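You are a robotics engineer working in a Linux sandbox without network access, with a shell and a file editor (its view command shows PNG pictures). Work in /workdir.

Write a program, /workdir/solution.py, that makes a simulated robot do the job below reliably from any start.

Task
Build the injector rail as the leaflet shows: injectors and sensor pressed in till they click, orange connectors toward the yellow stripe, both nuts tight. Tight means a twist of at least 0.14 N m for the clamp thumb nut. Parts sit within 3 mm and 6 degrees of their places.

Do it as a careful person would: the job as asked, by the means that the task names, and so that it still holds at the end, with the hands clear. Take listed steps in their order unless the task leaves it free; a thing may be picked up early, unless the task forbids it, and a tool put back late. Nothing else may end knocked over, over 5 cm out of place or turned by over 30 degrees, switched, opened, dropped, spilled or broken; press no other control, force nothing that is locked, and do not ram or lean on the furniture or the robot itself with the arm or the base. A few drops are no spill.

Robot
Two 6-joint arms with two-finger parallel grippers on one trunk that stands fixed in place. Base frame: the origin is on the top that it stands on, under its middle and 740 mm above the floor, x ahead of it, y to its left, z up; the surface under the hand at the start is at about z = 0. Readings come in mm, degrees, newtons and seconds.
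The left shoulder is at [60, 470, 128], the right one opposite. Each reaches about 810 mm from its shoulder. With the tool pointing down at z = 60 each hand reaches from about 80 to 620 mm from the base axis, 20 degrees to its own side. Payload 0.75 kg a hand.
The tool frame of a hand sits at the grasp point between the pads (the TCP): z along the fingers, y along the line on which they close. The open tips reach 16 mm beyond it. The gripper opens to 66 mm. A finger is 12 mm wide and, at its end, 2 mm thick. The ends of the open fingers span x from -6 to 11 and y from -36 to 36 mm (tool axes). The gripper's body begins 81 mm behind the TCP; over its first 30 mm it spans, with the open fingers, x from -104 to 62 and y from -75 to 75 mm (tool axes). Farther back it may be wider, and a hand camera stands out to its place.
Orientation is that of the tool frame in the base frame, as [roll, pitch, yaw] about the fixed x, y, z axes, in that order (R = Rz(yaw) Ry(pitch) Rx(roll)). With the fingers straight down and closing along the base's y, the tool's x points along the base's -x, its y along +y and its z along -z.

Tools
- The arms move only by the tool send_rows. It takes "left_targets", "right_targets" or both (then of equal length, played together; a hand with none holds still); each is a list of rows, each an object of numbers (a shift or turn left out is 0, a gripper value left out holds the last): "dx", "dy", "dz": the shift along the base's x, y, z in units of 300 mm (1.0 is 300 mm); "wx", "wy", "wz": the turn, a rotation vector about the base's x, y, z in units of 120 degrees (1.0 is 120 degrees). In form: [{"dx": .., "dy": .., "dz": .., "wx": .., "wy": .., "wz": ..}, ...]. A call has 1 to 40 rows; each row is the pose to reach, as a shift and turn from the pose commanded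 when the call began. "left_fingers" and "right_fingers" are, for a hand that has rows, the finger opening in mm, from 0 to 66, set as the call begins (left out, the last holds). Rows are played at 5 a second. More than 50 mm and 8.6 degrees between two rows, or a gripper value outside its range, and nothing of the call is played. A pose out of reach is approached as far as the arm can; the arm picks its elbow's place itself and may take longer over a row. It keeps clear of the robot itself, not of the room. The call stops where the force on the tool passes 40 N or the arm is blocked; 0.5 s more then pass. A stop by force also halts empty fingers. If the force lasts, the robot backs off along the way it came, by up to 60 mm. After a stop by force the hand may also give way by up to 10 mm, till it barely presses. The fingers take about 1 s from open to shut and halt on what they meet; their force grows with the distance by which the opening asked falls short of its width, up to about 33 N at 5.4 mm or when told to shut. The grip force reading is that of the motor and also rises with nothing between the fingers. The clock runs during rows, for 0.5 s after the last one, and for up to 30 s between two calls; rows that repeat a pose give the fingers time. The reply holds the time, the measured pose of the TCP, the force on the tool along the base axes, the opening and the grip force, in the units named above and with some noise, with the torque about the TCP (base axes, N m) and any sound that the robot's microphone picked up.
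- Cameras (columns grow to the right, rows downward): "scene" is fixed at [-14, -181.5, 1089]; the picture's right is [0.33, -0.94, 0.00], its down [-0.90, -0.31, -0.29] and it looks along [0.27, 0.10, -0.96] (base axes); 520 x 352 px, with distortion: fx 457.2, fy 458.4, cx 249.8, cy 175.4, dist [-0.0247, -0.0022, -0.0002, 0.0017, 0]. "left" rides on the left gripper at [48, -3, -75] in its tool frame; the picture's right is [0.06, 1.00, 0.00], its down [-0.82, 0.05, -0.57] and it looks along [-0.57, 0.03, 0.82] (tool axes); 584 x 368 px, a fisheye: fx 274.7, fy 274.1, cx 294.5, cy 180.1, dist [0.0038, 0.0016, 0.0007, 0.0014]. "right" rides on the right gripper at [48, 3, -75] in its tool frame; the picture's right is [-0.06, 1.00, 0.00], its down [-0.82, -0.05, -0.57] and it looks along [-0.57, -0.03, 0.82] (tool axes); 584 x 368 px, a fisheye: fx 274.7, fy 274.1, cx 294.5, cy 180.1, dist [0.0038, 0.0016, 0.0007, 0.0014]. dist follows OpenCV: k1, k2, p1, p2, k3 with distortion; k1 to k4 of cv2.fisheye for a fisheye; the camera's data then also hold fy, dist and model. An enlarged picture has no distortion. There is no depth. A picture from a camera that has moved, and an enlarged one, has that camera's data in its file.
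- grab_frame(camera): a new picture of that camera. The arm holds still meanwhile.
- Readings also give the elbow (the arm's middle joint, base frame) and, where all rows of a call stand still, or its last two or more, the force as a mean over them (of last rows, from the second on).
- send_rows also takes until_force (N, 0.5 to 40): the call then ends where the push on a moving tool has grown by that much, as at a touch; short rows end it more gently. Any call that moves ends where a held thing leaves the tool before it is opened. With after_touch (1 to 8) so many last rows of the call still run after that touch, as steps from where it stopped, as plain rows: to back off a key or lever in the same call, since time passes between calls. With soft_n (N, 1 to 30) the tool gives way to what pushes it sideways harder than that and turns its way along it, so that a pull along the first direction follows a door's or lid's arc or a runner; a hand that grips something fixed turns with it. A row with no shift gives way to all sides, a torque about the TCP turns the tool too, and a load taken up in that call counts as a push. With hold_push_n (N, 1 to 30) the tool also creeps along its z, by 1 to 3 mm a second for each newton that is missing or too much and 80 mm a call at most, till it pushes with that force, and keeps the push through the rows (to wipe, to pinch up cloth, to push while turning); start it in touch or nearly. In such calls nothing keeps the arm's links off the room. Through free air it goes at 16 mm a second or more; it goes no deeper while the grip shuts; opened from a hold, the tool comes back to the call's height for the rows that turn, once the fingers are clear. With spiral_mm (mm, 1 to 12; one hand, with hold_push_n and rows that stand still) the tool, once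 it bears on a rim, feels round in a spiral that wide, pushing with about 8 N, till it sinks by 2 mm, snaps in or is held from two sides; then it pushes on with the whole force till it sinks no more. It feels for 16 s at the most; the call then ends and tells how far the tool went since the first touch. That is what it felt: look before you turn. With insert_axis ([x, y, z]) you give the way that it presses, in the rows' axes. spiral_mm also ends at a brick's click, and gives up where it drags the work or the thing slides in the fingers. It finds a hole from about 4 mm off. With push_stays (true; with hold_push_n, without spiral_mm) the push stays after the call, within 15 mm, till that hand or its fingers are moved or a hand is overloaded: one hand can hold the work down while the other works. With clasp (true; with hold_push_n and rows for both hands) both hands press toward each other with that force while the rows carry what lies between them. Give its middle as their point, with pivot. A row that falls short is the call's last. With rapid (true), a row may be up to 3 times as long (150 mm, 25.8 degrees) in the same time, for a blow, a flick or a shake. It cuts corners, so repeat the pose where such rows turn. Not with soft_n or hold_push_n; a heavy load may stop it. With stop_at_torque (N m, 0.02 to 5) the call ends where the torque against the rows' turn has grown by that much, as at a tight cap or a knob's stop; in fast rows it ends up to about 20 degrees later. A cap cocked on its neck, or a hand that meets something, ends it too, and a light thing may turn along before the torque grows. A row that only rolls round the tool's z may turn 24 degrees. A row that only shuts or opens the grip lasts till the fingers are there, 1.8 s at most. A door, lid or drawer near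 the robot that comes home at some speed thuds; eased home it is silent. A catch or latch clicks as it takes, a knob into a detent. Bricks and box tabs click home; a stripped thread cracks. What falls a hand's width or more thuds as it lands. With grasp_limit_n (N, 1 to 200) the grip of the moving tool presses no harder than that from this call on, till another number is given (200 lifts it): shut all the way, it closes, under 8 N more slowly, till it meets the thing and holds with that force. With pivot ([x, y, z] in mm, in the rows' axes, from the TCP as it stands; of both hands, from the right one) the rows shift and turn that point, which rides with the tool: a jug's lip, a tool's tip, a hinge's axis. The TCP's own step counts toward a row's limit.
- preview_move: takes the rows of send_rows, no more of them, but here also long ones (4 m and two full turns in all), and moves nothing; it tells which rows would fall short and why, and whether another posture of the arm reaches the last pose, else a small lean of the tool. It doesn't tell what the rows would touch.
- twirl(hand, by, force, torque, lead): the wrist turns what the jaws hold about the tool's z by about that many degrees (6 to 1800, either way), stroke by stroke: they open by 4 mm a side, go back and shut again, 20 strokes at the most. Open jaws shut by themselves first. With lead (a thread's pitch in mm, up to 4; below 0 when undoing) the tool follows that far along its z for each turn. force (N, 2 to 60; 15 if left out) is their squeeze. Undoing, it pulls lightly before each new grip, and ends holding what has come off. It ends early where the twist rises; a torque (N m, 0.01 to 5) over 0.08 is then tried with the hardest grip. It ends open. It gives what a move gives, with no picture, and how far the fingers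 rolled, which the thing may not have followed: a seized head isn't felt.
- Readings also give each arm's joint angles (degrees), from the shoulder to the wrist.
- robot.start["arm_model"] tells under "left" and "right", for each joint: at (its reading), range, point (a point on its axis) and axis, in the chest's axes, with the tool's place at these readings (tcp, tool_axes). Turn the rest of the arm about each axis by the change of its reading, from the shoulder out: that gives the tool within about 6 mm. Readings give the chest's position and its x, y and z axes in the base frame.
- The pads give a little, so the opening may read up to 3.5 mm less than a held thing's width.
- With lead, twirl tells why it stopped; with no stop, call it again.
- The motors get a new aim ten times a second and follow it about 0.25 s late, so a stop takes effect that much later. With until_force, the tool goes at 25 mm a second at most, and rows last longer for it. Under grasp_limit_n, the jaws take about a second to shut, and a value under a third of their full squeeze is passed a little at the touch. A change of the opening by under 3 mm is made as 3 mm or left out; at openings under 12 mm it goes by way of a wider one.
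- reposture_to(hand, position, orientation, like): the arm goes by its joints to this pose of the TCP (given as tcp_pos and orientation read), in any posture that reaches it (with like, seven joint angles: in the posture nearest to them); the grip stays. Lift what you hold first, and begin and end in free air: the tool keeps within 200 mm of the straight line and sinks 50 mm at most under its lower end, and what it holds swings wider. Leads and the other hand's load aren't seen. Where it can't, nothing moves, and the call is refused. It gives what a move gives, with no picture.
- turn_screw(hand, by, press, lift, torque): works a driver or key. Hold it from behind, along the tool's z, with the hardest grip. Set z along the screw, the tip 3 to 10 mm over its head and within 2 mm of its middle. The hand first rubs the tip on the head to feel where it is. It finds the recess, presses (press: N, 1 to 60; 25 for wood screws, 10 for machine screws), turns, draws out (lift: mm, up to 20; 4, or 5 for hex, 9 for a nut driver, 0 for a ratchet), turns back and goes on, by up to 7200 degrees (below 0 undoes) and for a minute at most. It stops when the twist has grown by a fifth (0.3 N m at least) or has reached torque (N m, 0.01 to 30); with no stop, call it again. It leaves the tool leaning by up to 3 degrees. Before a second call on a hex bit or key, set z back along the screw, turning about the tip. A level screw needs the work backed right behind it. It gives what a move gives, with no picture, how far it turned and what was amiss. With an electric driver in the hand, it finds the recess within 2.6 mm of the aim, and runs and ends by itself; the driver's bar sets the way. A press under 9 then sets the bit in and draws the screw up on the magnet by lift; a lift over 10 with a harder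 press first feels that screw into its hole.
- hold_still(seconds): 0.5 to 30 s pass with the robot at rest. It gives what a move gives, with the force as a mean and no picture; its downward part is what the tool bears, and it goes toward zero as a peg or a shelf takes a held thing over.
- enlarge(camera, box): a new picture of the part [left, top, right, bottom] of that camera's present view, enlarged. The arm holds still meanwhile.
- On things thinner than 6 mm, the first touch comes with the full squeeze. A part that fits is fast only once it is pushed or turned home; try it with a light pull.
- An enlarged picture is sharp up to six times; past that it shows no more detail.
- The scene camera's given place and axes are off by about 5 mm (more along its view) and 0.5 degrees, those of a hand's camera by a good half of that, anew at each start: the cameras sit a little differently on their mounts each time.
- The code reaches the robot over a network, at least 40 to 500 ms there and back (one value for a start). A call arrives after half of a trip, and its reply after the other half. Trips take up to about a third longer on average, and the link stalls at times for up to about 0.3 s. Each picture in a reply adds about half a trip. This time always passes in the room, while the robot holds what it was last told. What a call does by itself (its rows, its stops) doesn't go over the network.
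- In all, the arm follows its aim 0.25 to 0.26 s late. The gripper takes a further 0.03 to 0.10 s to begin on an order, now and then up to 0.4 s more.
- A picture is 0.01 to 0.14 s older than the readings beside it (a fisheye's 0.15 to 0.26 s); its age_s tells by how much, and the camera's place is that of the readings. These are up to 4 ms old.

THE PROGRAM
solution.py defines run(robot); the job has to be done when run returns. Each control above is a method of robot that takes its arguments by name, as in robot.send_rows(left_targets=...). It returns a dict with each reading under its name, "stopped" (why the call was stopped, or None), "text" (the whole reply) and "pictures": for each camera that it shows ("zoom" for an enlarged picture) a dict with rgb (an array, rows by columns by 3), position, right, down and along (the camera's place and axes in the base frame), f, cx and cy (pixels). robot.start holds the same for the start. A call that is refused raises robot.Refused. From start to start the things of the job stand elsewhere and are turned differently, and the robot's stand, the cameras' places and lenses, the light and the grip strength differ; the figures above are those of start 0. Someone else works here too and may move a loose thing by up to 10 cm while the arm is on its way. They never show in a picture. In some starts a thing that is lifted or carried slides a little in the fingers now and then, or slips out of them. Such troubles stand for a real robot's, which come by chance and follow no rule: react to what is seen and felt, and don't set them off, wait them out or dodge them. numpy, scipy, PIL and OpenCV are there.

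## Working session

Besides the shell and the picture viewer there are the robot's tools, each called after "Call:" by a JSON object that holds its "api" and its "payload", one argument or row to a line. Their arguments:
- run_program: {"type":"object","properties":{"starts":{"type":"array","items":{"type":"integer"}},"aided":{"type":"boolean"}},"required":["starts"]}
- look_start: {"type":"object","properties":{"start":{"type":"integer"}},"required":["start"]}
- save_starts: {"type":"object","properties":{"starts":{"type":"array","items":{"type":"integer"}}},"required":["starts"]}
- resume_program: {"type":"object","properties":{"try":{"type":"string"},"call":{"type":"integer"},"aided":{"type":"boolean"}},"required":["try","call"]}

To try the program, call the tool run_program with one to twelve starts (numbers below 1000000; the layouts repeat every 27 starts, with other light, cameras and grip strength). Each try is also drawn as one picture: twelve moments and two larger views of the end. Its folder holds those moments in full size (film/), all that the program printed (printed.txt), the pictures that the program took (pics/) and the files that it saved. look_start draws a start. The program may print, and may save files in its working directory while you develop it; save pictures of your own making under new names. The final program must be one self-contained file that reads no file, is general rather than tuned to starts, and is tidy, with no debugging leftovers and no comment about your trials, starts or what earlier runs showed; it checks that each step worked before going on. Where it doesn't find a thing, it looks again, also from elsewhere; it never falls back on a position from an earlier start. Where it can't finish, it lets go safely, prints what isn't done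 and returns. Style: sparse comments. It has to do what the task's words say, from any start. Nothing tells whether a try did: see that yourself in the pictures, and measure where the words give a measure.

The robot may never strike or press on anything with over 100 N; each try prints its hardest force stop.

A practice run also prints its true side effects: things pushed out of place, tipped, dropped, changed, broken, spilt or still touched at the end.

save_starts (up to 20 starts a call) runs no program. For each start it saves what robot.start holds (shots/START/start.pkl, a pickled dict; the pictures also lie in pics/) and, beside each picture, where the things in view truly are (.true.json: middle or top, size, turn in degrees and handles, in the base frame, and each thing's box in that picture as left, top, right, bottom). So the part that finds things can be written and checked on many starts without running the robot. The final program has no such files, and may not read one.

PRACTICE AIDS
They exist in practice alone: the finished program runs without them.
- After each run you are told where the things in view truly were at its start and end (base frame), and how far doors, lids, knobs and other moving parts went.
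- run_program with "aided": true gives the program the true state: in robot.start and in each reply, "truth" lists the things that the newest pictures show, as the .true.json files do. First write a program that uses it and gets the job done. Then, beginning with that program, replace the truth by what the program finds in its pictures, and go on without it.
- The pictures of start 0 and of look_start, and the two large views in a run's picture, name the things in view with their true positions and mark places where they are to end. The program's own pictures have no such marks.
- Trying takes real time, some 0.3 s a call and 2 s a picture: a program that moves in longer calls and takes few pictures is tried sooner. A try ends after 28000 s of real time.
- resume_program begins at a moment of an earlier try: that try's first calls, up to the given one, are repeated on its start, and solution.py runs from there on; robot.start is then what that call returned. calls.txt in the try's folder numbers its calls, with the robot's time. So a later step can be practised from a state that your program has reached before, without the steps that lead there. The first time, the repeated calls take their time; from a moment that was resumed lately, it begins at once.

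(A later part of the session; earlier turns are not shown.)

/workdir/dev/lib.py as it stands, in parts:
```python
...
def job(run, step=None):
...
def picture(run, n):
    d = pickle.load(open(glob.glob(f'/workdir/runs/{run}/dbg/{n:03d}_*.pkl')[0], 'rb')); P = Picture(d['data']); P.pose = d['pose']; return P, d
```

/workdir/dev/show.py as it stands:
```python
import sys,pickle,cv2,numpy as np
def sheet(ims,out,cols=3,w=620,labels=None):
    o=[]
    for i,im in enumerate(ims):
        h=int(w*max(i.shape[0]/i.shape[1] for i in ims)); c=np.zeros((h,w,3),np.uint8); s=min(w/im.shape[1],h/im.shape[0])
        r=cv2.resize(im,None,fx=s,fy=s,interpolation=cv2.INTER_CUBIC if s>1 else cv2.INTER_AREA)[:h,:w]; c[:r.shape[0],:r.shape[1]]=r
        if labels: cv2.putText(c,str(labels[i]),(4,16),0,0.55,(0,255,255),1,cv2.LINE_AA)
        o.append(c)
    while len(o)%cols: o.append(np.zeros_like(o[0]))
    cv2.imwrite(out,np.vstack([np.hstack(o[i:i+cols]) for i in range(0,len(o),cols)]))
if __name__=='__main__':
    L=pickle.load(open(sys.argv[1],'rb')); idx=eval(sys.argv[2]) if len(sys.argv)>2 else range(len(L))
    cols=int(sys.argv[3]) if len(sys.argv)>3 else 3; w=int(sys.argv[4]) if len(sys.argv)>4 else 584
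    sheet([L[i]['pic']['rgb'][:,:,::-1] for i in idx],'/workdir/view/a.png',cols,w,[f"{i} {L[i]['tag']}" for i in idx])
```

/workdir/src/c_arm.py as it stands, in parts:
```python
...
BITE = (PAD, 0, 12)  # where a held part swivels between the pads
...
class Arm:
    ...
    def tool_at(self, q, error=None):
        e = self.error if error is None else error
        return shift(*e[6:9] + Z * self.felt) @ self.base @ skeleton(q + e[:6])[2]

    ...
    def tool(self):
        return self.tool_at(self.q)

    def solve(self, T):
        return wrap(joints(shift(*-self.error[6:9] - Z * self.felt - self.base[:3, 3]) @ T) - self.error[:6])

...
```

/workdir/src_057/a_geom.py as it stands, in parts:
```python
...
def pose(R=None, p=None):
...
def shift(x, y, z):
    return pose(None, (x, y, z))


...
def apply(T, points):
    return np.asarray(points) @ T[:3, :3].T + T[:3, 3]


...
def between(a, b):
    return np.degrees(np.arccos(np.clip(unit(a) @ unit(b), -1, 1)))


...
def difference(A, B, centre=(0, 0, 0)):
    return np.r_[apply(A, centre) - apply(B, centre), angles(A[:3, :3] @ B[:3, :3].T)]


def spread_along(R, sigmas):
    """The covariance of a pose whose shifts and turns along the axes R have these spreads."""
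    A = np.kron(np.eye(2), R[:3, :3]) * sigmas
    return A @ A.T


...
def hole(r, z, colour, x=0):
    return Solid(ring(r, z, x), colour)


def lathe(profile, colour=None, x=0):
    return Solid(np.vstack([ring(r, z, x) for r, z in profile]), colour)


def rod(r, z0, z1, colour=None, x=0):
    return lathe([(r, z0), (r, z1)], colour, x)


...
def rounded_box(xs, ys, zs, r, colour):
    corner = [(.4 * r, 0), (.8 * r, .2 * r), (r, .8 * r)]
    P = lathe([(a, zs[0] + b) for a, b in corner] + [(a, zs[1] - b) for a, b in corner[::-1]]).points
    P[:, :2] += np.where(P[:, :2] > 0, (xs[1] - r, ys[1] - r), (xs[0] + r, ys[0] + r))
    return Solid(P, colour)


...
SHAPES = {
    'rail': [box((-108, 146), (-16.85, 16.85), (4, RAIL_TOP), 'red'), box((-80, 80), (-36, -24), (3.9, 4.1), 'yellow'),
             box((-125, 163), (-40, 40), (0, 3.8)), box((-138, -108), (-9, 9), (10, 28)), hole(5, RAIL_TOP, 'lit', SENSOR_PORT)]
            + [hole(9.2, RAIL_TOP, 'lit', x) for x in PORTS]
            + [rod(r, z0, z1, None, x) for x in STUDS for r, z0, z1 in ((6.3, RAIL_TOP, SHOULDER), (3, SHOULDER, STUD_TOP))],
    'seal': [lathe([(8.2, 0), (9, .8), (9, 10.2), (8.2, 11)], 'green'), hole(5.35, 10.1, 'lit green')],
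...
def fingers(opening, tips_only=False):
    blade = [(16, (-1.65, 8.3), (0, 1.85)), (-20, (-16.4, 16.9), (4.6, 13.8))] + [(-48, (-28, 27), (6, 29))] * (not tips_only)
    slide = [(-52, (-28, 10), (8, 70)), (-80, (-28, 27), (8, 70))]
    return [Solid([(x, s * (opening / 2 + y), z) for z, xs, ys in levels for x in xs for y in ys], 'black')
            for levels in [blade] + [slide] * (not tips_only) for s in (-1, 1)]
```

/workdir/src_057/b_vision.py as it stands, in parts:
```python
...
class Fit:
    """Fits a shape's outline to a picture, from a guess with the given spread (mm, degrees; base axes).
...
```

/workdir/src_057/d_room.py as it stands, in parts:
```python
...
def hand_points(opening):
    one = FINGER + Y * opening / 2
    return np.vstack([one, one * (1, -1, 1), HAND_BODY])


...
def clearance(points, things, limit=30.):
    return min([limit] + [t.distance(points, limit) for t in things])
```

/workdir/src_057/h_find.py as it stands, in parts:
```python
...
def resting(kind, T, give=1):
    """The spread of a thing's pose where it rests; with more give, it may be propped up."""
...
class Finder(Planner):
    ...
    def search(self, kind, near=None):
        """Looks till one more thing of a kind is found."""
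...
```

View /workdir/view/a.png

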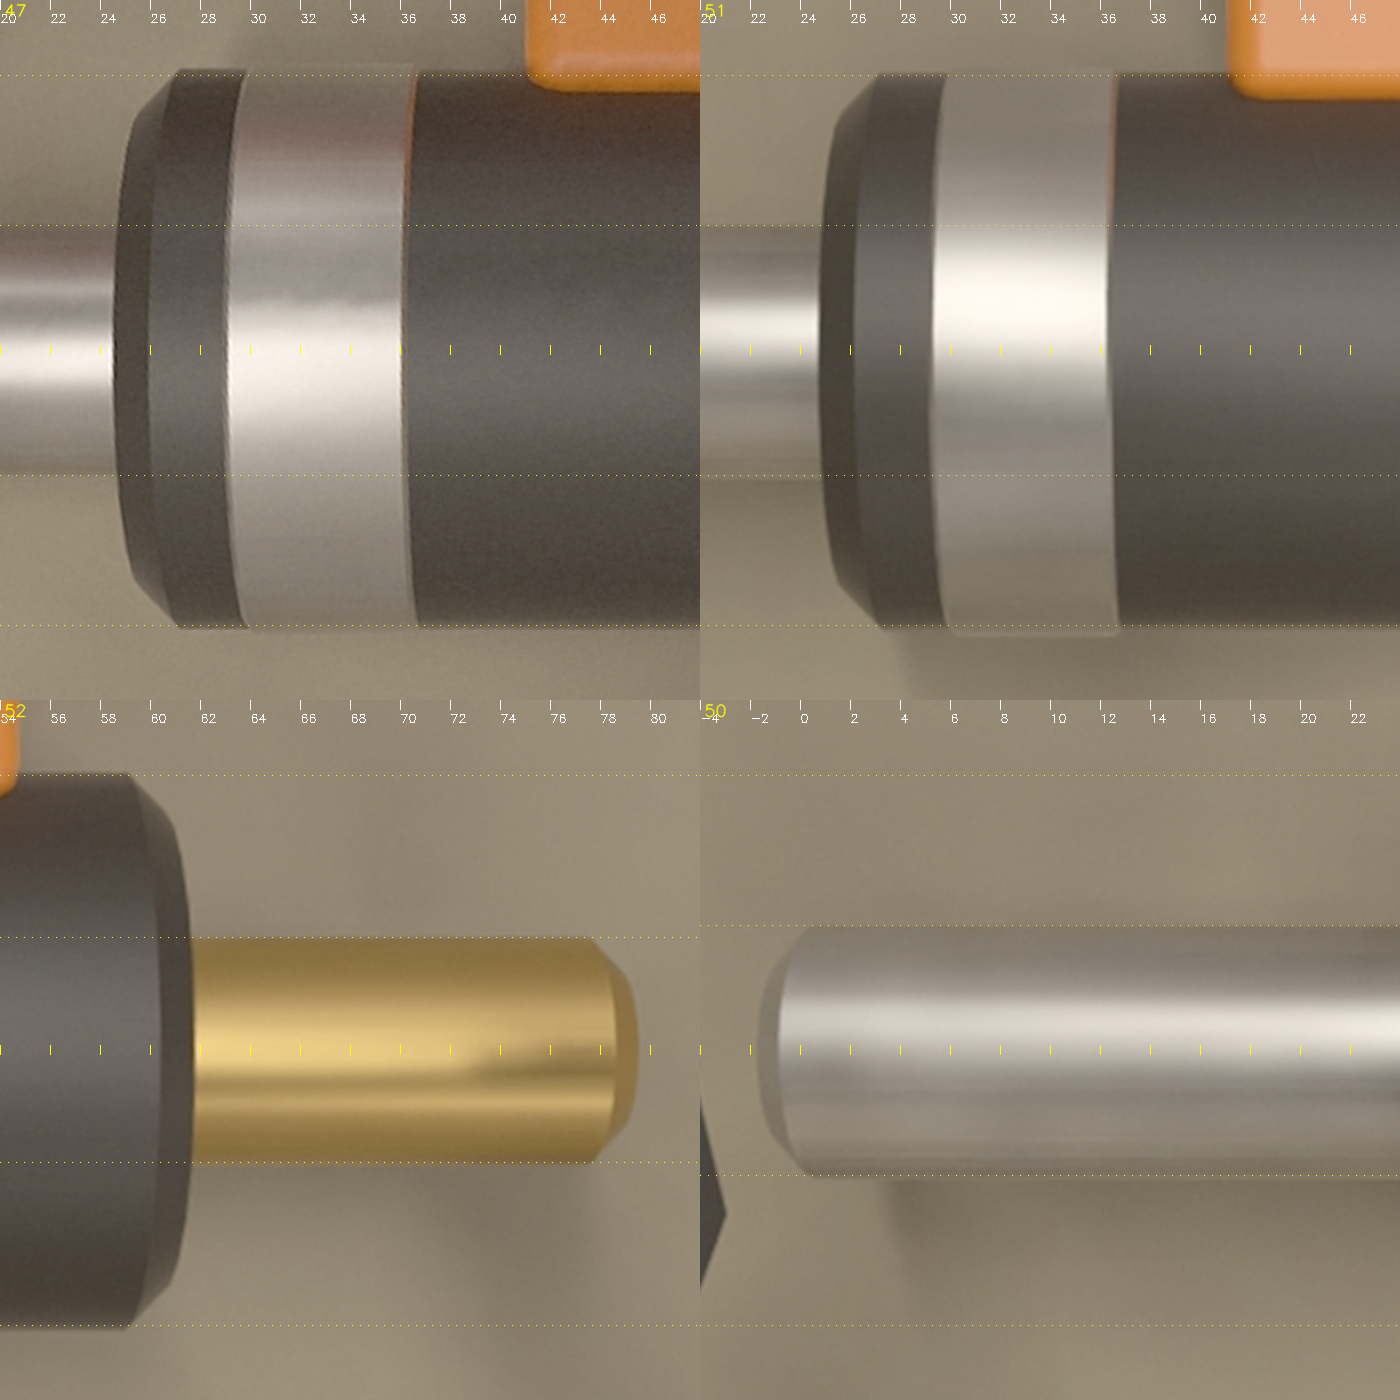

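```bash
cd /workdir/dev; sed -n 1,45p ../src/e_detect.py; cat > t31.py <<'E'
from lib import *
import re, sys
OLD = SHAPES['injector']
def model(far, holed):
    return [lathe([(3.9, 0), (4.9, 1), (4.9, 26)]), lathe([(9.3, 25.8), (10.9, 27.4), (10.9, 30.1)], far), rod(11.15, 30.1, 36.8),
            lathe([(10.9, 36.8), (10.9, 58.9), (9.3, 60.5)], 'black'), lathe([(4.45, 60.5), (4.45, 77), (3.45, 78)], 'brass'),
            rounded_box((-7.2, 7.2), (9, 25), (41.1, 54.5), 1.9, 'orange')] + [hole(holed, 78, 'lit')] * bool(holed)
M = {'old': OLD, 'new': model('black', 0), 'nofar': model(None, 0), 'hole': model(None, 2.1)}
def cases(pattern, tag):
    for p in sorted(glob.glob(f'/workdir/runs/{pattern}/out.txt')):
        run = p.split('/')[-2]; kind = None; op = 7.6
        for l in open(p):
            if l.startswith('plan '): kind = l.split()[1]
            m = re.search(r'open ([\d.]+)', l)
            m2 = re.match(r'  #(\d+) ' + tag + r' ([\d.]+) (\d+)', l)
            if m: op = float(m[1])
            if m2 and (kind == 'injector' or tag != 'hold'): yield run, int(m2[1]), float(m2[2]), op
if __name__ == '__main__':
  rows = []
  for run, n, sc, op in list(cases('063_*', 'hold')):
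    P, d = picture(run, n); T = d['items'][0]; tool = d['screens'][0]
    grasp = apply(inv(T) @ tool, BITE); line = f'{run[4:]} {n} lean {between(tool[:3,2], -T[:3,2]):.0f} '
    for name, shape in M.items():
        f = Fit(shape, T, P, [(fingers(op), tool)], 8, spread_along(tool, (2, .3, 2, .15, 4, .2)), grasp)
        tip = apply(inv(T), f.T[:3, 3]); side = T[:3, :3].T @ tool[:3, 1]
        line += f'| {name} {f.score:.2f} {tip @ np.cross(side, Z):5.1f} {tip @ side:4.1f} {tip[2]:5.1f} '
    print(line)
E
python3 t31.py
```

```text
# ---------------------------------------------------------------- spotting things by their colours

# Redness and yellowness, against the table's, at a colour's paler and deeper end; tolerance; least brightness.
TINTS = {'red': ((.45, -.08), (1.2, -.1), .16, -1.5), 'orange': ((.33, .35), (.6, .85), .12, -1.2), 'yellow': ((.07, .55), (.1, 1.2), .12, -.8),
         'brass': ((.08, .29), (.2, .7), .07, -1), 'wood': ((.1, .14), (.13, .2), .05, -.7), 'green': ((-.28, .12), (-.9, .45), .15, -1.5),
         'blue': ((-.25, -.4), (-.55, -.9), .15, -1.2), 'steel': ((-.06, -.12), (-.1, -.24), .05, -.6), 'white': ((-.03, -.09), (-.06, -.14), .05, -.1)}


def patch(xs, ys, z):
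    return np.array(list(itertools.product(xs, ys, [z])), float)


def border(x0, x1, y0, y1, z, out):
    """Points round a rectangle, that far outside it: as many at its ends as along its sides."""
    xs, ys = np.linspace(x0, x1, 7)[1:-1], np.linspace(y0, y1, 7)[1:-1]
    return np.vstack([patch(xs, (y0 - out, y1 + out), z), patch((x0 - out, x1 + out), ys, z)])


def lying(radius, roll=0):
    return shift(0, 0, radius) @ spin(Y * 90) @ spin(Z * roll)


FACE = spin(X * 63.2)
# For each kind: where it shows which colour, or does not; the first colour is the one to go by.
LOOKS = {
    'leaflet': [('white', apply(FACE, border(-210, 210, 0, 297, 0, -9))), ('not white', apply(FACE, border(-210, 210, 0, 297, 0, 14))),
                ('not white', patch(range(-200, 201, 50), [-8], 0)), ('white', apply(FACE, patch(range(-200, 201, 50), [8], 0)))],
    'rail': [('red', border(-108, 146, -17, 17, 32, -4)), ('not red', border(-108, 146, -17, 17, 20, 12)), ('yellow', patch(range(-72, 73, 18), [-32], 4))],
    'long block': [('wood', border(-100, 100, -35, 35, 30, -4)), ('not wood', border(-100, 100, -35, 35, 24, 7))],
    'square block': [('wood', border(-30, 30, -30, 30, 18, -4)), ('not wood', border(-30, 30, -30, 30, 14, 7))],
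    'bar': [('steel', border(-106, 106, -11, 11, 8, -3)), ('not steel', border(-106, 106, -11, 11, 6, 5)), ('not steel', patch(PORTS, [0], 8))],
    'injector': [('orange', patch((-3, 3), (16, 21), 48)), ('black', np.vstack([ring(8, z, n=6) for z in (44, 56)])),
                 ('brass', np.vstack([ring(1.5, z, n=2) for z in (67, 74)])), ('not black', ring(18, 50, n=6))],
    'sensor': [('blue', np.vstack([ring(5, z, n=4) for z in (25, 33)])), ('brass', np.vstack([ring(2, 5, n=3), ring(4, 14, n=3)])), ('black', ring(2, 43, n=3))],
    'nut': [('brass', ring(7.5, 13, n=8)), ('not brass', ring(17, 10, n=10)), ('not black', ring(17, 10, n=10))],
    'seal': [('green', ring(6.5, 7, n=8)), ('not green', ring(15, 5, n=8))],
}
RESTS = {'injector': [lying(11, -10), lying(11, 190), shift(0, 0, 3)], 'sensor': [lying(10.4)], 'seal': [np.eye(4)], 'nut': [np.eye(4)]}
TUMBLED = {'seal': [lying(9)], 'nut': [lying(11), shift(0, 0, 16) @ spin(X * 180)]}
TABLE = np.stack(np.meshgrid(np.arange(-60., 720, 4), np.arange(-680., 681, 4), [0.], indexing='ij'), -1)[:, :, 0]


class View:
    """A wide picture as maps of colours; fingers, arms and the leaflet are left out."""

start0 102 lean 45 | old 0.80  -0.4 -0.1   0.4 | new 0.80   0.0 -0.1   1.1 | nofar 0.96   0.0 -0.1   1.0 | hole 0.78  -0.1 -0.1   1.1 
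start0 104 lean 45 | old 0.84  -0.2 -0.0   0.8 | new 0.77   0.2 -0.1   0.9 | nofar 0.79   0.2 -0.1   0.9 | hole 0.66  -0.0 -0.2   1.1 
start1 91 lean 52 | old 0.72  -0.5 -0.0  -0.0 | new 0.64  -0.1  0.0   0.3 | nofar 0.78  -0.2  0.0   0.1 | hole 0.68  -0.2  0.0   0.2 
start1 101 lean 70 | old 0.81  -0.1  0.1   0.4 | new 0.85   0.5  0.0   0.8 | nofar 0.75   1.1  0.0   0.4 | hole 0.74   1.3 -0.0   0.1 
start1 103 lean 69 | old 1.00  -0.0 -0.0   0.1 | new 1.00   0.6 -0.0   0.5 | nofar 0.96   0.6  0.0   0.6 | hole 0.81   0.5 -0.0   0.6 
start10 101 lean 45 | old 0.90  -0.2 -0.0   0.2 | new 0.85   0.2 -0.0   0.7 | nofar 0.76   0.1  0.0   0.9 | hole 0.68  -0.0 -0.0   0.7 
start10 103 lean 45 | old 0.57  -1.0  0.0  -0.3 | new 0.53  -2.4 -0.0   0.2 | nofar 0.77  -0.4  0.0  -0.6 | hole 0.72   0.1 -0.0   0.8 
start13 94 lean 45 | old 0.72  -0.0  0.1  -0.1 | new 0.73   0.3  0.1   0.5 | nofar 0.80   0.3  0.1   0.6 | hole 0.63   0.3  0.2   0.4 
start13 96 lean 45 | old 0.72  -0.4  0.2  -0.4 | new 0.76  -0.0  0.1   0.4 | nofar 0.82  -0.1  0.1   0.4 | hole 0.68  -0.1  0.1   0.4 
start15 106 lean 44 | old 0.66  -0.1  0.0  -0.4 | new 0.60   0.1  0.0   0.0 | nofar 0.88   3.7  0.0   0.1 | hole 0.76   3.7 -0.0   0.4 
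start15 108 lean 44 | old 0.68  -0.3  0.0  -0.3 | new 0.58  -0.2 -0.0   0.1 | nofar 0.88   3.2 -0.0   0.0 | hole 0.72   3.2 -0.1  -0.0 
start15 120 lean 60 | old 0.94   0.1  0.0  -0.2 | new 0.96   0.7  0.1   0.3 | nofar 0.95   0.9  0.0  -0.0 | hole 0.81   0.9  0.0  -0.1 
start15 122 lean 60 | old 0.92  -0.0  0.0  -0.4 | new 0.96   0.5 -0.0   0.2 | nofar 0.93   0.3  0.0   0.4 | hole 0.80   0.3 -0.0   0.4 
start17 101 lean 70 | old 1.00   0.3  0.1   0.3 | new 0.93   0.8  0.1   0.6 | nofar 0.94   1.0  0.1   0.5 | hole 0.76   0.9  0.1   0.5 
start17 104 lean 70 | old 0.96   0.2  0.0   0.1 | new 0.92   0.8  0.0   0.5 | nofar 0.88   0.8 -0.0   0.3 | hole 0.72   0.6 -0.0   0.4 
start17 108 lean 72 | old 0.94  -0.0  0.0  -0.0 | new 0.85   0.7  0.0   0.2 | nofar 0.76   0.7 -0.0   0.2 | hole 0.70   0.6 -0.0   0.2 
start17 111 lean 73 | old 0.94  -0.0  0.0  -0.1 | new 0.89   0.7  0.0   0.3 | nofar 0.84   0.8 -0.0   0.2 | hole 0.75   0.7 -0.0   0.3 
start19 92 lean 45 | old 0.66   0.3  0.0   0.3 | new 0.53   0.6 -0.0   0.4 | nofar 0.69   0.6 -0.0   0.4 | hole 0.64   0.5 -0.0   0.2 
start19 94 lean 45 | old 0.87  -0.0  0.0   0.3 | new 0.79   0.5 -0.0   0.4 | nofar 0.92   0.3 -0.0   1.3 | hole 0.72   0.3 -0.1   0.1 
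start2 97 lean 60 | old 0.90   0.0  0.1   0.1 | new 0.91   0.5  0.1   0.5 | nofar 0.98   0.6  0.1   0.4 | hole 0.81   0.7  0.1   0.4 
start2 99 lean 60 | old 0.92  -0.2  0.0  -0.5 | new 0.92   0.3  0.0  -0.0 | nofar 0.91   0.0  0.0   0.1 | hole 0.74   0.1  0.0   0.3 
start20 93 lean 70 | old 0.85  -0.0  0.1  -0.3 | new 0.80   0.4  0.0   0.1 | nofar 0.74   0.4  0.1   0.1 | hole 0.73   0.9  0.1   0.3 
start20 95 lean 70 | old 0.96  -0.1  0.0   0.1 | new 0.86   0.3 -0.0   0.3 | nofar 0.86   0.4  0.1   0.4 | hole 0.74   0.6  0.0   0.3 
start22 97 lean 45 | old 0.74  -0.2 -0.0   0.1 | new 0.75   0.1 -0.1   0.9 | nofar 0.87   0.1 -0.1   1.0 | hole 0.72   0.1 -0.1   0.9 
start22 99 lean 36 | old 0.85   0.5 -0.1   0.1 | new 0.81   0.8 -0.1   1.2 | nofar 0.81   0.8 -0.1   1.2 | hole 0.36  -4.8  0.0  -0.5 
start22 102 lean 36 | old 0.70   0.2 -0.0   0.3 | new 0.68   0.8  0.1  -1.6 | nofar 0.68   0.8  0.1  -1.6 | hole 0.55   0.8  0.1  -1.6 
start22 105 lean 36 | old 0.75  -0.0 -0.0  -0.4 | new 0.60   1.1 -0.0   0.3 | nofar 0.60   1.1 -0.0   0.3 | hole 0.47   1.1 -0.0   0.3 
start22 117 lean 52 | old 0.85   0.2 -0.0   0.1 | new 1.00   0.4  0.0  -0.1 | nofar 1.00   0.5  0.0  -0.2 | hole 0.80   0.4  0.0  -0.3 
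start22 119 lean 40 | old 0.52   0.1 -0.0  -0.4 | new 0.50   0.3 -0.1   0.3 | nofar 0.58   0.4 -0.1   0.3 | hole 0.49   0.4 -0.1   0.5 
start22 135 lean 52 | old 0.69  -0.0 -0.0  -0.0 | new 0.70   0.4 -0.1   0.3 | nofar 0.90   0.4 -0.0   0.2 | hole 0.75   0.4 -0.1   0.2 
start22 137 lean 52 | old 0.75  -0.3  0.1  -0.6 | new 0.81   0.3  0.0  -0.3 | nofar 0.90   0.2  0.0  -0.2 | hole 0.75   0.2  0.0  -0.2 
start22 149 lean 60 | old 0.98  -0.0 -0.0  -0.3 | new 0.96   0.5 -0.0   0.2 | nofar 0.98   0.7 -0.0   0.3 | hole 0.79   0.6 -0.0   0.2 
start22 151 lean 60 | old 0.98  -0.2 -0.0  -0.5 | new 0.98   0.4  0.1   0.3 | nofar 1.00   0.2  0.0   0.2 | hole 0.81   0.2  0.1   0.3 
start3 86 lean 45 | old 0.80   0.1 -0.0  -0.3 | new 0.80   0.5 -0.1   0.5 | nofar 0.98   0.5 -0.0   0.5 | hole 0.79   0.4 -0.1   0.5 
start3 88 lean 45 | old 0.92  -0.2  0.0   0.3 | new 0.90   0.2 -0.1   1.1 | nofar 1.00   0.2 -0.0   1.1 | hole 0.81   0.2 -0.1   0.5 
start8 90 lean 45 | old 0.86  -0.2  0.1   0.3 | new 0.85   0.3  0.0   0.8 | nofar 0.87   0.3  0.1   0.8 | hole 0.74   0.3  0.0   0.2 
start8 92 lean 45 | old 0.90  -0.6 -0.1   0.0 | new 0.78  -0.1 -0.1  -0.1 | nofar 0.82  -0.3 -0.1   0.2 | hole 0.71  -0.2 -0.1   0.3 
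```

```bash
cd /workdir/dev; cat > t32.py <<'E'
from lib import *
import re
for p in sorted(glob.glob('/workdir/runs/057_*/out.txt')) + sorted(glob.glob('/workdir/runs/052_*/out.txt')):
    run = p.split('/')[-2]; kind = None; step = 0; last = None; out = []
    for l in open(p):
        if l.startswith('plan '): kind = l.split()[1]
        if l.startswith('SAVED'): step = int(l.split()[1][4:])
        m = re.match(r'  #(\d+) hold', l)
        if m: last = int(m[1])
        m = re.search(r' down \[(.*?)\] F \[(.*?)\]', l)
        if m and kind == 'injector':
            try: J = job(run, step)
            except Exception as e: continue
            P, d = picture(run, last); T = d['items'][0]; tool = d['screens'][0]
            tool = shift(0, 0, 17.3 - T[2, 3]) @ tool; v = [float(x) for x in m[1].split()]
            pts = apply(tool, hand_points(8))
            out.append('%.0f°:%.0f/%.0f' % (between(tool[:3, 2], -T[:3, 2]), v[2] + 23.2, clearance(pts, [t for t in J.things if t.kind != 'injector'])))
    print(run, ' '.join(out))
E
python3 t32.py
```

```text
057_start12 45°:0/8 69°:1/6 34°:10/8 70°:0/10 45°:0/5
057_start14 59°:1/-1 45°:-1/6 70°:-2/13 70°:1/7
057_start16 45°:0/14 45°:0/14 61°:1/14 45°:-1/13
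057_start18 44°:-1/10 45°:-1/14 52°:1/7 45°:-1/7
057_start21 60°:-0/19 70°:-0/-3 45°:4/25 45°:2/14
057_start23 
057_start25 45°:-1/15 70°:1/16 70°:-3/13 91°:-0/7
057_start26 45°:9/19 60°:8/-1 90°:3/9 45°:-1/9
057_start4 45°:1/4 45°:0/5 60°:-0/5 45°:1/0
057_start5 45°:-0/10 45°:-0/9 52°:-1/5 60°:3/-1
057_start6 69°:8/-1
057_start7 60°:0/-0 60°:2/-2 70°:-0/12 70°:1/12
052_start1 43°:-1/14 49°:1/19 50°:2/13 45°:0/8
052_start10 45°:-1/18 70°:-0/21 45°:-0/6
052_start11 45°:-2/5 44°:-2/6 70°:8/20 70°:-1/17
052_start12 69°:5/-0 45°:-0/11
052_start13 45°:-1/17 70°:-2/11 71°:8/-1
052_start16 45°:2/13 45°:-0/13 60°:-1/14 45°:-1/13
052_start2 60°:3/-1 70°:-0/3 44°:-1/13 45°:0/1
052_start26 45°:1/19 52°:-0/19 70°:0/9
052_start3 45°:-0/14 45°:-1/26 70°:3/2 70°:0/-2
052_start4 45°:-0/5 45°:-2/6 60°:-2/5
052_start8 45°:1/19 60°:-0/23 52°:1/25
052_start9 45°:2/4 60°:2/0 70°:11/-2 42°:0/1
```

```bash
cd /workdir; sed -n 8,26p runs/063_start17/out.txt | cut -c1-200; echo; sed -n 126,136p runs/063_start19/out.txt | cut -c1-250; echo; sed -n 98,112p runs/063_start8/out.txt | cut -c1-200; grep -h "^SEAL" runs/063_start[02]/out.txt; sed -n 1,200p runs/063_start17/calls.txt | cut -c1-160 | sed -n 22,36p
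```

```text
rail [] 8
leaflet [] 9
rail [] 10
leaflet [] 11
rail [('0.77', array([ 313.42, -120.84]), np.float64(94.98133221364634))] 12
leaflet [] 13
rail [('0.91', array([ 337.67, -180.52]), np.float64(96.40161822233972))] 14
left fingers 0.721030042918455 [-2.05 -2.12 -3.08  0.02 -0.04  0.14]
  #15 whole rail 0.97 292 [ 0.7  60.76 -6.42  3.52 -0.05  0.06] yellow 1.0 red 1.0 lit 0.9
  #16 whole rail 0.97 316 [-5.98 -2.57  0.22 -0.71  0.8  -0.  ] yellow 1.0 red 1.0 lit 0.9
  #17 whole rail 0.94 32 [ 0.5  -1.06 -1.01 -1.14 -0.29 -0.48] red 1.0 lit 0.9
  RESYNC [-0.04 -1.22  3.1  -0.28 -1.63  0.68]
  #18 whole rail 0.98 269 [-0.59  0.24  0.15  0.33 -0.17 -0.17] yellow 1.0 red 1.0 lit 0.9
  RESYNC [-0.38  2.35 -5.93  1.48  5.15  0.89]
  #19 whole rail 0.00 0 [0. 0. 0. 0. 0. 0.]
  #20 whole rail 0.97 241 [0.06 0.62 0.29 0.13 0.49 0.07] yellow 1.0 red 1.0 lit 0.9
[ 0.31  0.23  0.   -1.31 -3.58  2.29  0.13 -0.81 -0.05 -1.81 -2.24 -2.97  0.07 -0.09  0.14] [ 332.95 -151.04    0.     94.41]
right fingers 0.515695067264574 [ 0.63  1.49  1.17  0.   -0.04  0.33]
  #21 whole rail 0.97 270 [  3.16 -22.63   1.36  -5.21  -1.49   2.27] yellow 1.0 red 1.0 lit 0.9

  #66 seal 1.00 185 [ 0.18 -0.34  0.02 -0.01  0.09  0.  ] lit green 1.0 green 1.0
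  t295 at [-0.06 -0.56  0.01 -0.49  0.38  0.01] F [-0.1 -3.8  0. ] open 29.1 0.0 
  t298 gripped [ 0.14 -0.45  0.22 -0.47  0.28  0.  ] F [-0.7 -4.   0.2] open 14.0 4.5 
     firm 0.78 slid 0.88 [ 0.01  0.46  0.17 -0.   -3.75  0.01]
  #67 hold 0.88 156 [-0.08  0.45 -0.17  0.59 -3.7   0.03] lit green 0.8 green 0.9
  RESYNC [-0.19 -0.56  1.41 -0.37 -1.69  0.02]
  #68 rail 0.75 133 [-0.05 -0.12 -0.19 -0.01 -0.05 -0.1 ] lit 1.0 yellow 1.0 red 0.4 green 1.0
     firm 0.90 slid 0.93 [-0.75 -0.03  0.96 -0.01  3.56 -0.  ]
  #69 hold 0.90 152 [-0.05 -0.02 -0.26 -0.01  0.   -0.  ] lit green 0.9 green 0.9
  #70 rail 0.97 142 [ 0.5  -0.25  0.13 -0.04 -0.09 -0.11] lit 0.9 yellow 1.0 red 1.0
  t311 align [-0.64 -0.77  9.78 -0.46  0.27  0.06] F [-3.1 -3.7 -1.6] open 14.0 3.5 

  t216 at [ 0.32  0.14 -0.69 -0.05 -0.01  0.11] F [ 3.1  1.  -0.7] open 29.0 0.1 
  t218 gripped [ 0.12 -0.36 -0.59 -0.14  0.04  0.01] F [ 0.8  0.7 -0.2] open 13.7 3.8 
     firm 0.83 slid 0.95 [ 1.16  0.17 -0.83  0.05 -3.39 -0.06]
  #57 hold 0.95 145 [-0.71 -0.93  0.84  2.95 -1.68  0.06] lit green 0.9 green 1.0
  #58 rail 0.72 190 [ 0.44 -1.46  0.44 -0.04 -0.12 -0.04] red 0.4 lit green 0.6 green 0.7 yellow 1.0 lit 0.9
     firm 0.95 slid 0.99 [-0.47  0.08  0.63  0.05  3.9  -0.06]
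  #59 hold 0.95 142 [-0.07 -0.01 -0.12  0.02 -0.02  0.03] lit green 0.9 green 1.0
  #60 rail 0.90 204 [-0.14  0.01  0.66 -0.01 -0.13  0.12] red 1.0 lit green 0.5 green 0.8 yellow 1.0 lit 1.0
  t233 align [ 0.21  0.16 11.19  0.21  0.14 -0.1 ] F [-2.   1.3 -1. ] open 13.7 3.7 
  BLOCKED [2.42 1.68 2.28 2.1  1.98 2.11 2.27 4.04 2.38] [ 1.2 -3.1  0.2]
  #61 rail 0.90 210 [-0.08 -0.04  0.43 -0.01 -0.1   0.05] red 1.0 lit green 0.6 green 0.7 yellow 1.0 lit 1.0
  t246 align [-0.51  0.75  1.21 -0.38  0.24  0.11] F [ 1.2 -3.1  0.2] open 13.7 4.5 
  #62 rail 0.89 204 [-0.07  0.13  0.11 -0.02 -0.08  0.1 ] red 1.0 lit green 0.6 green 0.7 yellow 1.0 lit 1.0
  t249 align [ 0.04 -0.47 -0.18 -0.79  0.08 -0.06] F [ 0.3 -1.3 -1.2] open 13.7 3.9 
  t252 lower 1.8  F [  3.3 -12.6   3.1] open 13.7 3.9 
SEAL [ -0.51   0.36   1.44  -7.49 -10.14   0.2 ] ([259.0, -267.0, 36.0], -93.0, 15)
SEAL [ 0.42 -0.15 -1.09 -0.26  1.18 -0.  ] ([260.0, -266.0, 35.0], -94.0, 0)
SEAL [-0.6   0.65 -1.51 -0.01 -1.12  0.  ] ([258.0, -226.0, 35.0], 111.0, 0)
SEAL [-0.39 -0.09 -0.8   0.87  1.93 -0.07] ([257.0, -187.0, 35.0], 15.0, 0)
SEAL [-0.25  0.02 -0.81  0.24  2.12  0.26] ([256.0, -146.0, 35.0], 48.0, 0)
SEAL [ 0.7  -0.26 -1.84 -0.16  0.86  0.  ] ([218.0, -193.0, 35.0], 104.0, 0)
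SEAL [-0.56 -0.95  0.35 10.2  -9.72 -0.03] ([222.0, -232.0, 37.0], 148.0, 14)
SEAL [ 0.17  0.53 -1.18 -1.49 -0.68 -0.  ] ([223.0, -233.0, 35.0], 148.0, 0)
SEAL [ 0.83  0.25 -0.1  10.93  2.87 -1.43] ([227.0, -273.0, 35.0], 122.0, 0)
SEAL [ 0.61 -0.33 -1.33 -1.68 -0.76 -0.  ] ([227.0, -273.0, 35.0], 122.0, 0)
SEAL [ 0.44 -0.6  -1.56  0.09  1.1   0.  ] ([232.0, -312.0, 35.0], -99.0, 0)
22 43.5 s send_rows
23 43.6 s enlarge
24 47.4 s send_rows
25 47.4 s enlarge
26 51.1 s send_rows
27 52.5 s send_rows
28 52.5 s enlarge
29 60.0 s send_rows
30 61.4 s send_rows
31 61.4 s enlarge
32 61.5 s grab_frame
33 65.4 s send_rows
34 65.4 s grab_frame
35 65.7 s enlarge
36 65.9 s enlarge
```

```bash
cd /workdir/dev; cat > t33.py <<'E'
from lib import *
J = job('063_start17'); 
for run, side, ns, miss in (('063_start17', 0, (17,18,19,20), None), ('063_start19', 0, (68,), None)):
    J = job(run)
    for n in ns:
        P, d = picture(run, n); tool = d['screens'][0]
        print(run, n, tool[:3, 3], [a.solve(tool) for a in J.arms])
J = job('063_start17'); a = J.arms[0]
for n, m in ((18, [-0.04,-1.22,3.1,-0.28,-1.63,0.68]), (19, [-0.38,2.35,-5.93,1.48,5.15,0.89])):
    P, d = picture('063_start17', n); q = a.solve(d['screens'][0]); print(difference(a.tool_at(q + m), a.tool_at(q)))
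E
python3 t33.py; grep -c . ../runs/063_start17/printed.txt; grep -h "RESYNC" ../runs/063_*/out.txt; sed -n 5,12p ../runs/063_start19/out.txt | cut -c1-200
```

```text
063_start17 17 [165.14  29.56 151.24] [array([-74.98,  36.76,  52.24,  -4.35, 116.05, -79.99]), array([73.16, 20.3 , 79.9 , 13.62, 68.24, 63.28])]
063_start17 18 [ 307.93 -109.41  166.11] [array([ -62.23,   51.79,   22.59,  -15.82,   88.77, -139.96]), array([ 60.48,  34.97,  53.92, -13.12, 118.99, -18.41])]
063_start17 19 [311.19 101.99 153.38] [array([-58.67,  35.17,  54.72,   6.7 , 115.62,  75.25]), array([  62.38,   58.2 ,   11.98,   12.43,   96.8 , -161.77])]
063_start17 20 [330.3  -92.5  149.42] [array([-70.59,  49.73,  29.48,  18.99,  86.2 , 134.86]), array([ 66.32,  20.41,  80.76, -29.91,  82.61, -84.7 ])]
063_start19 68 [274.49 -94.99 124.24] [array([-69.39,  59.86,  11.34,  -1.02, 102.38, 156.78]), array([ 60.44,  17.11,  87.18,  -1.5 ,  78.28, -75.02])]
[-1.63  0.48 -3.72  0.03  0.21 -0.25]
[ 2.29 -2.03 12.06  1.97 -0.09 -0.6 ]
0
  RESYNC [-0.04 -1.22  3.1  -0.28 -1.63  0.68]
  RESYNC [-0.38  2.35 -5.93  1.48  5.15  0.89]
  RESYNC [ 0.1  -0.85  1.51 -0.09 -0.78  0.09]
  RESYNC [-0.19 -0.56  1.41 -0.37 -1.69  0.02]
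  RESYNC [-0.09 -0.6   1.59  0.04 -0.4  -0.11]
  #4 whole rail 0.95 352 [ 1.09 -0.04 -0.48 -0.1   0.53 -0.38] lit 0.9 yellow 1.0 red 1.0
  #5 whole rail 0.88 51 [ 0.89 -1.13  0.2   0.07  0.09  0.19] lit 0.7 yellow 1.0 red 1.0
  #6 whole rail 0.98 262 [ 0.34 -0.08  0.11 -0.06  0.14 -0.03] lit 0.9 yellow 1.0 red 1.0
  #7 whole rail 0.84 76 [-0.59 -0.63 -1.74 -0.11  0.57 -0.28] lit 0.6 yellow 1.0 red 0.9
  RESYNC [ 0.1  -0.85  1.51 -0.09 -0.78  0.09]
  #8 whole rail 0.80 256 [ 0.72 -0.34  0.64  0.04  0.24 -0.17] lit 0.9 yellow 1.0 red 0.5
[-0.6   0.39  0.06  2.31  2.05 -0.25 -0.11  0.05 -0.11 -1.4   2.41 -2.13 -0.1   0.1  -0.  ] [273.72 -77.19   0.   -89.82]
right fingers 0.6995708154506438 [-0.91 -1.55 -4.75 -0.03 -0.03 -0.11]
```

```bash
cd /workdir/dev; cat > t34.py <<'E'
from t31 import *
R = []
for tag in ('injector', 'set injector'):
  for run, n, sc, op in list(cases('063_*', tag)):
    if sc < .55: continue
    P, d = picture(run, n); T = d['items'][0]; tool = d['screens'][0]; row = []
    for name in ('old', 'new', 'nofar'):
        spread = resting('injector', T, 12) if tag == 'injector' else (1.2, 1.2, 2, 2, 2, 8)
        f = Fit(M[name], T, P, [(fingers(op), tool)], 4, spread, slack=.25 if tag == 'injector' else .35)
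        row += [f.score, apply(f.T, (0, 0, 45))[2] if tag == 'injector' else f.T[2, 3]]
    R.append([tag == 'injector', norm(P.pose[:3, 3] - apply(T, (0, 0, 40))) < 220] + row)
R = np.array(R)
for a, b in ((1, 0), (1, 1), (0, 1)):
    S = R[(R[:, 0] == a) & (R[:, 1] == b)][:, 2:]
    print(a, b, len(S), 'median', np.median(S, 0), 'p10', np.percentile(S, 10, 0), 'std', S.std(0))
E
python3 t34.py
```

```text
1 0 53 median [ 0.93 10.25  0.95 10.34  0.94 10.88] p10 [0.   5.57 0.   7.05 0.   8.78] std [0.43 2.41 0.44 1.88 0.45 1.19]
1 1 35 median [ 0.93  9.86  0.91 10.41  0.91 10.4 ] p10 [0.72 9.11 0.74 9.77 0.8  9.8 ] std [0.09 0.99 0.09 0.98 0.07 0.97]
0 1 12 median [ 0.89 13.16  0.9  14.48  0.93 14.48] p10 [ 0.85 12.9   0.87 14.27  0.9  14.29] std [0.03 0.43 0.03 0.38 0.03 0.39]
```

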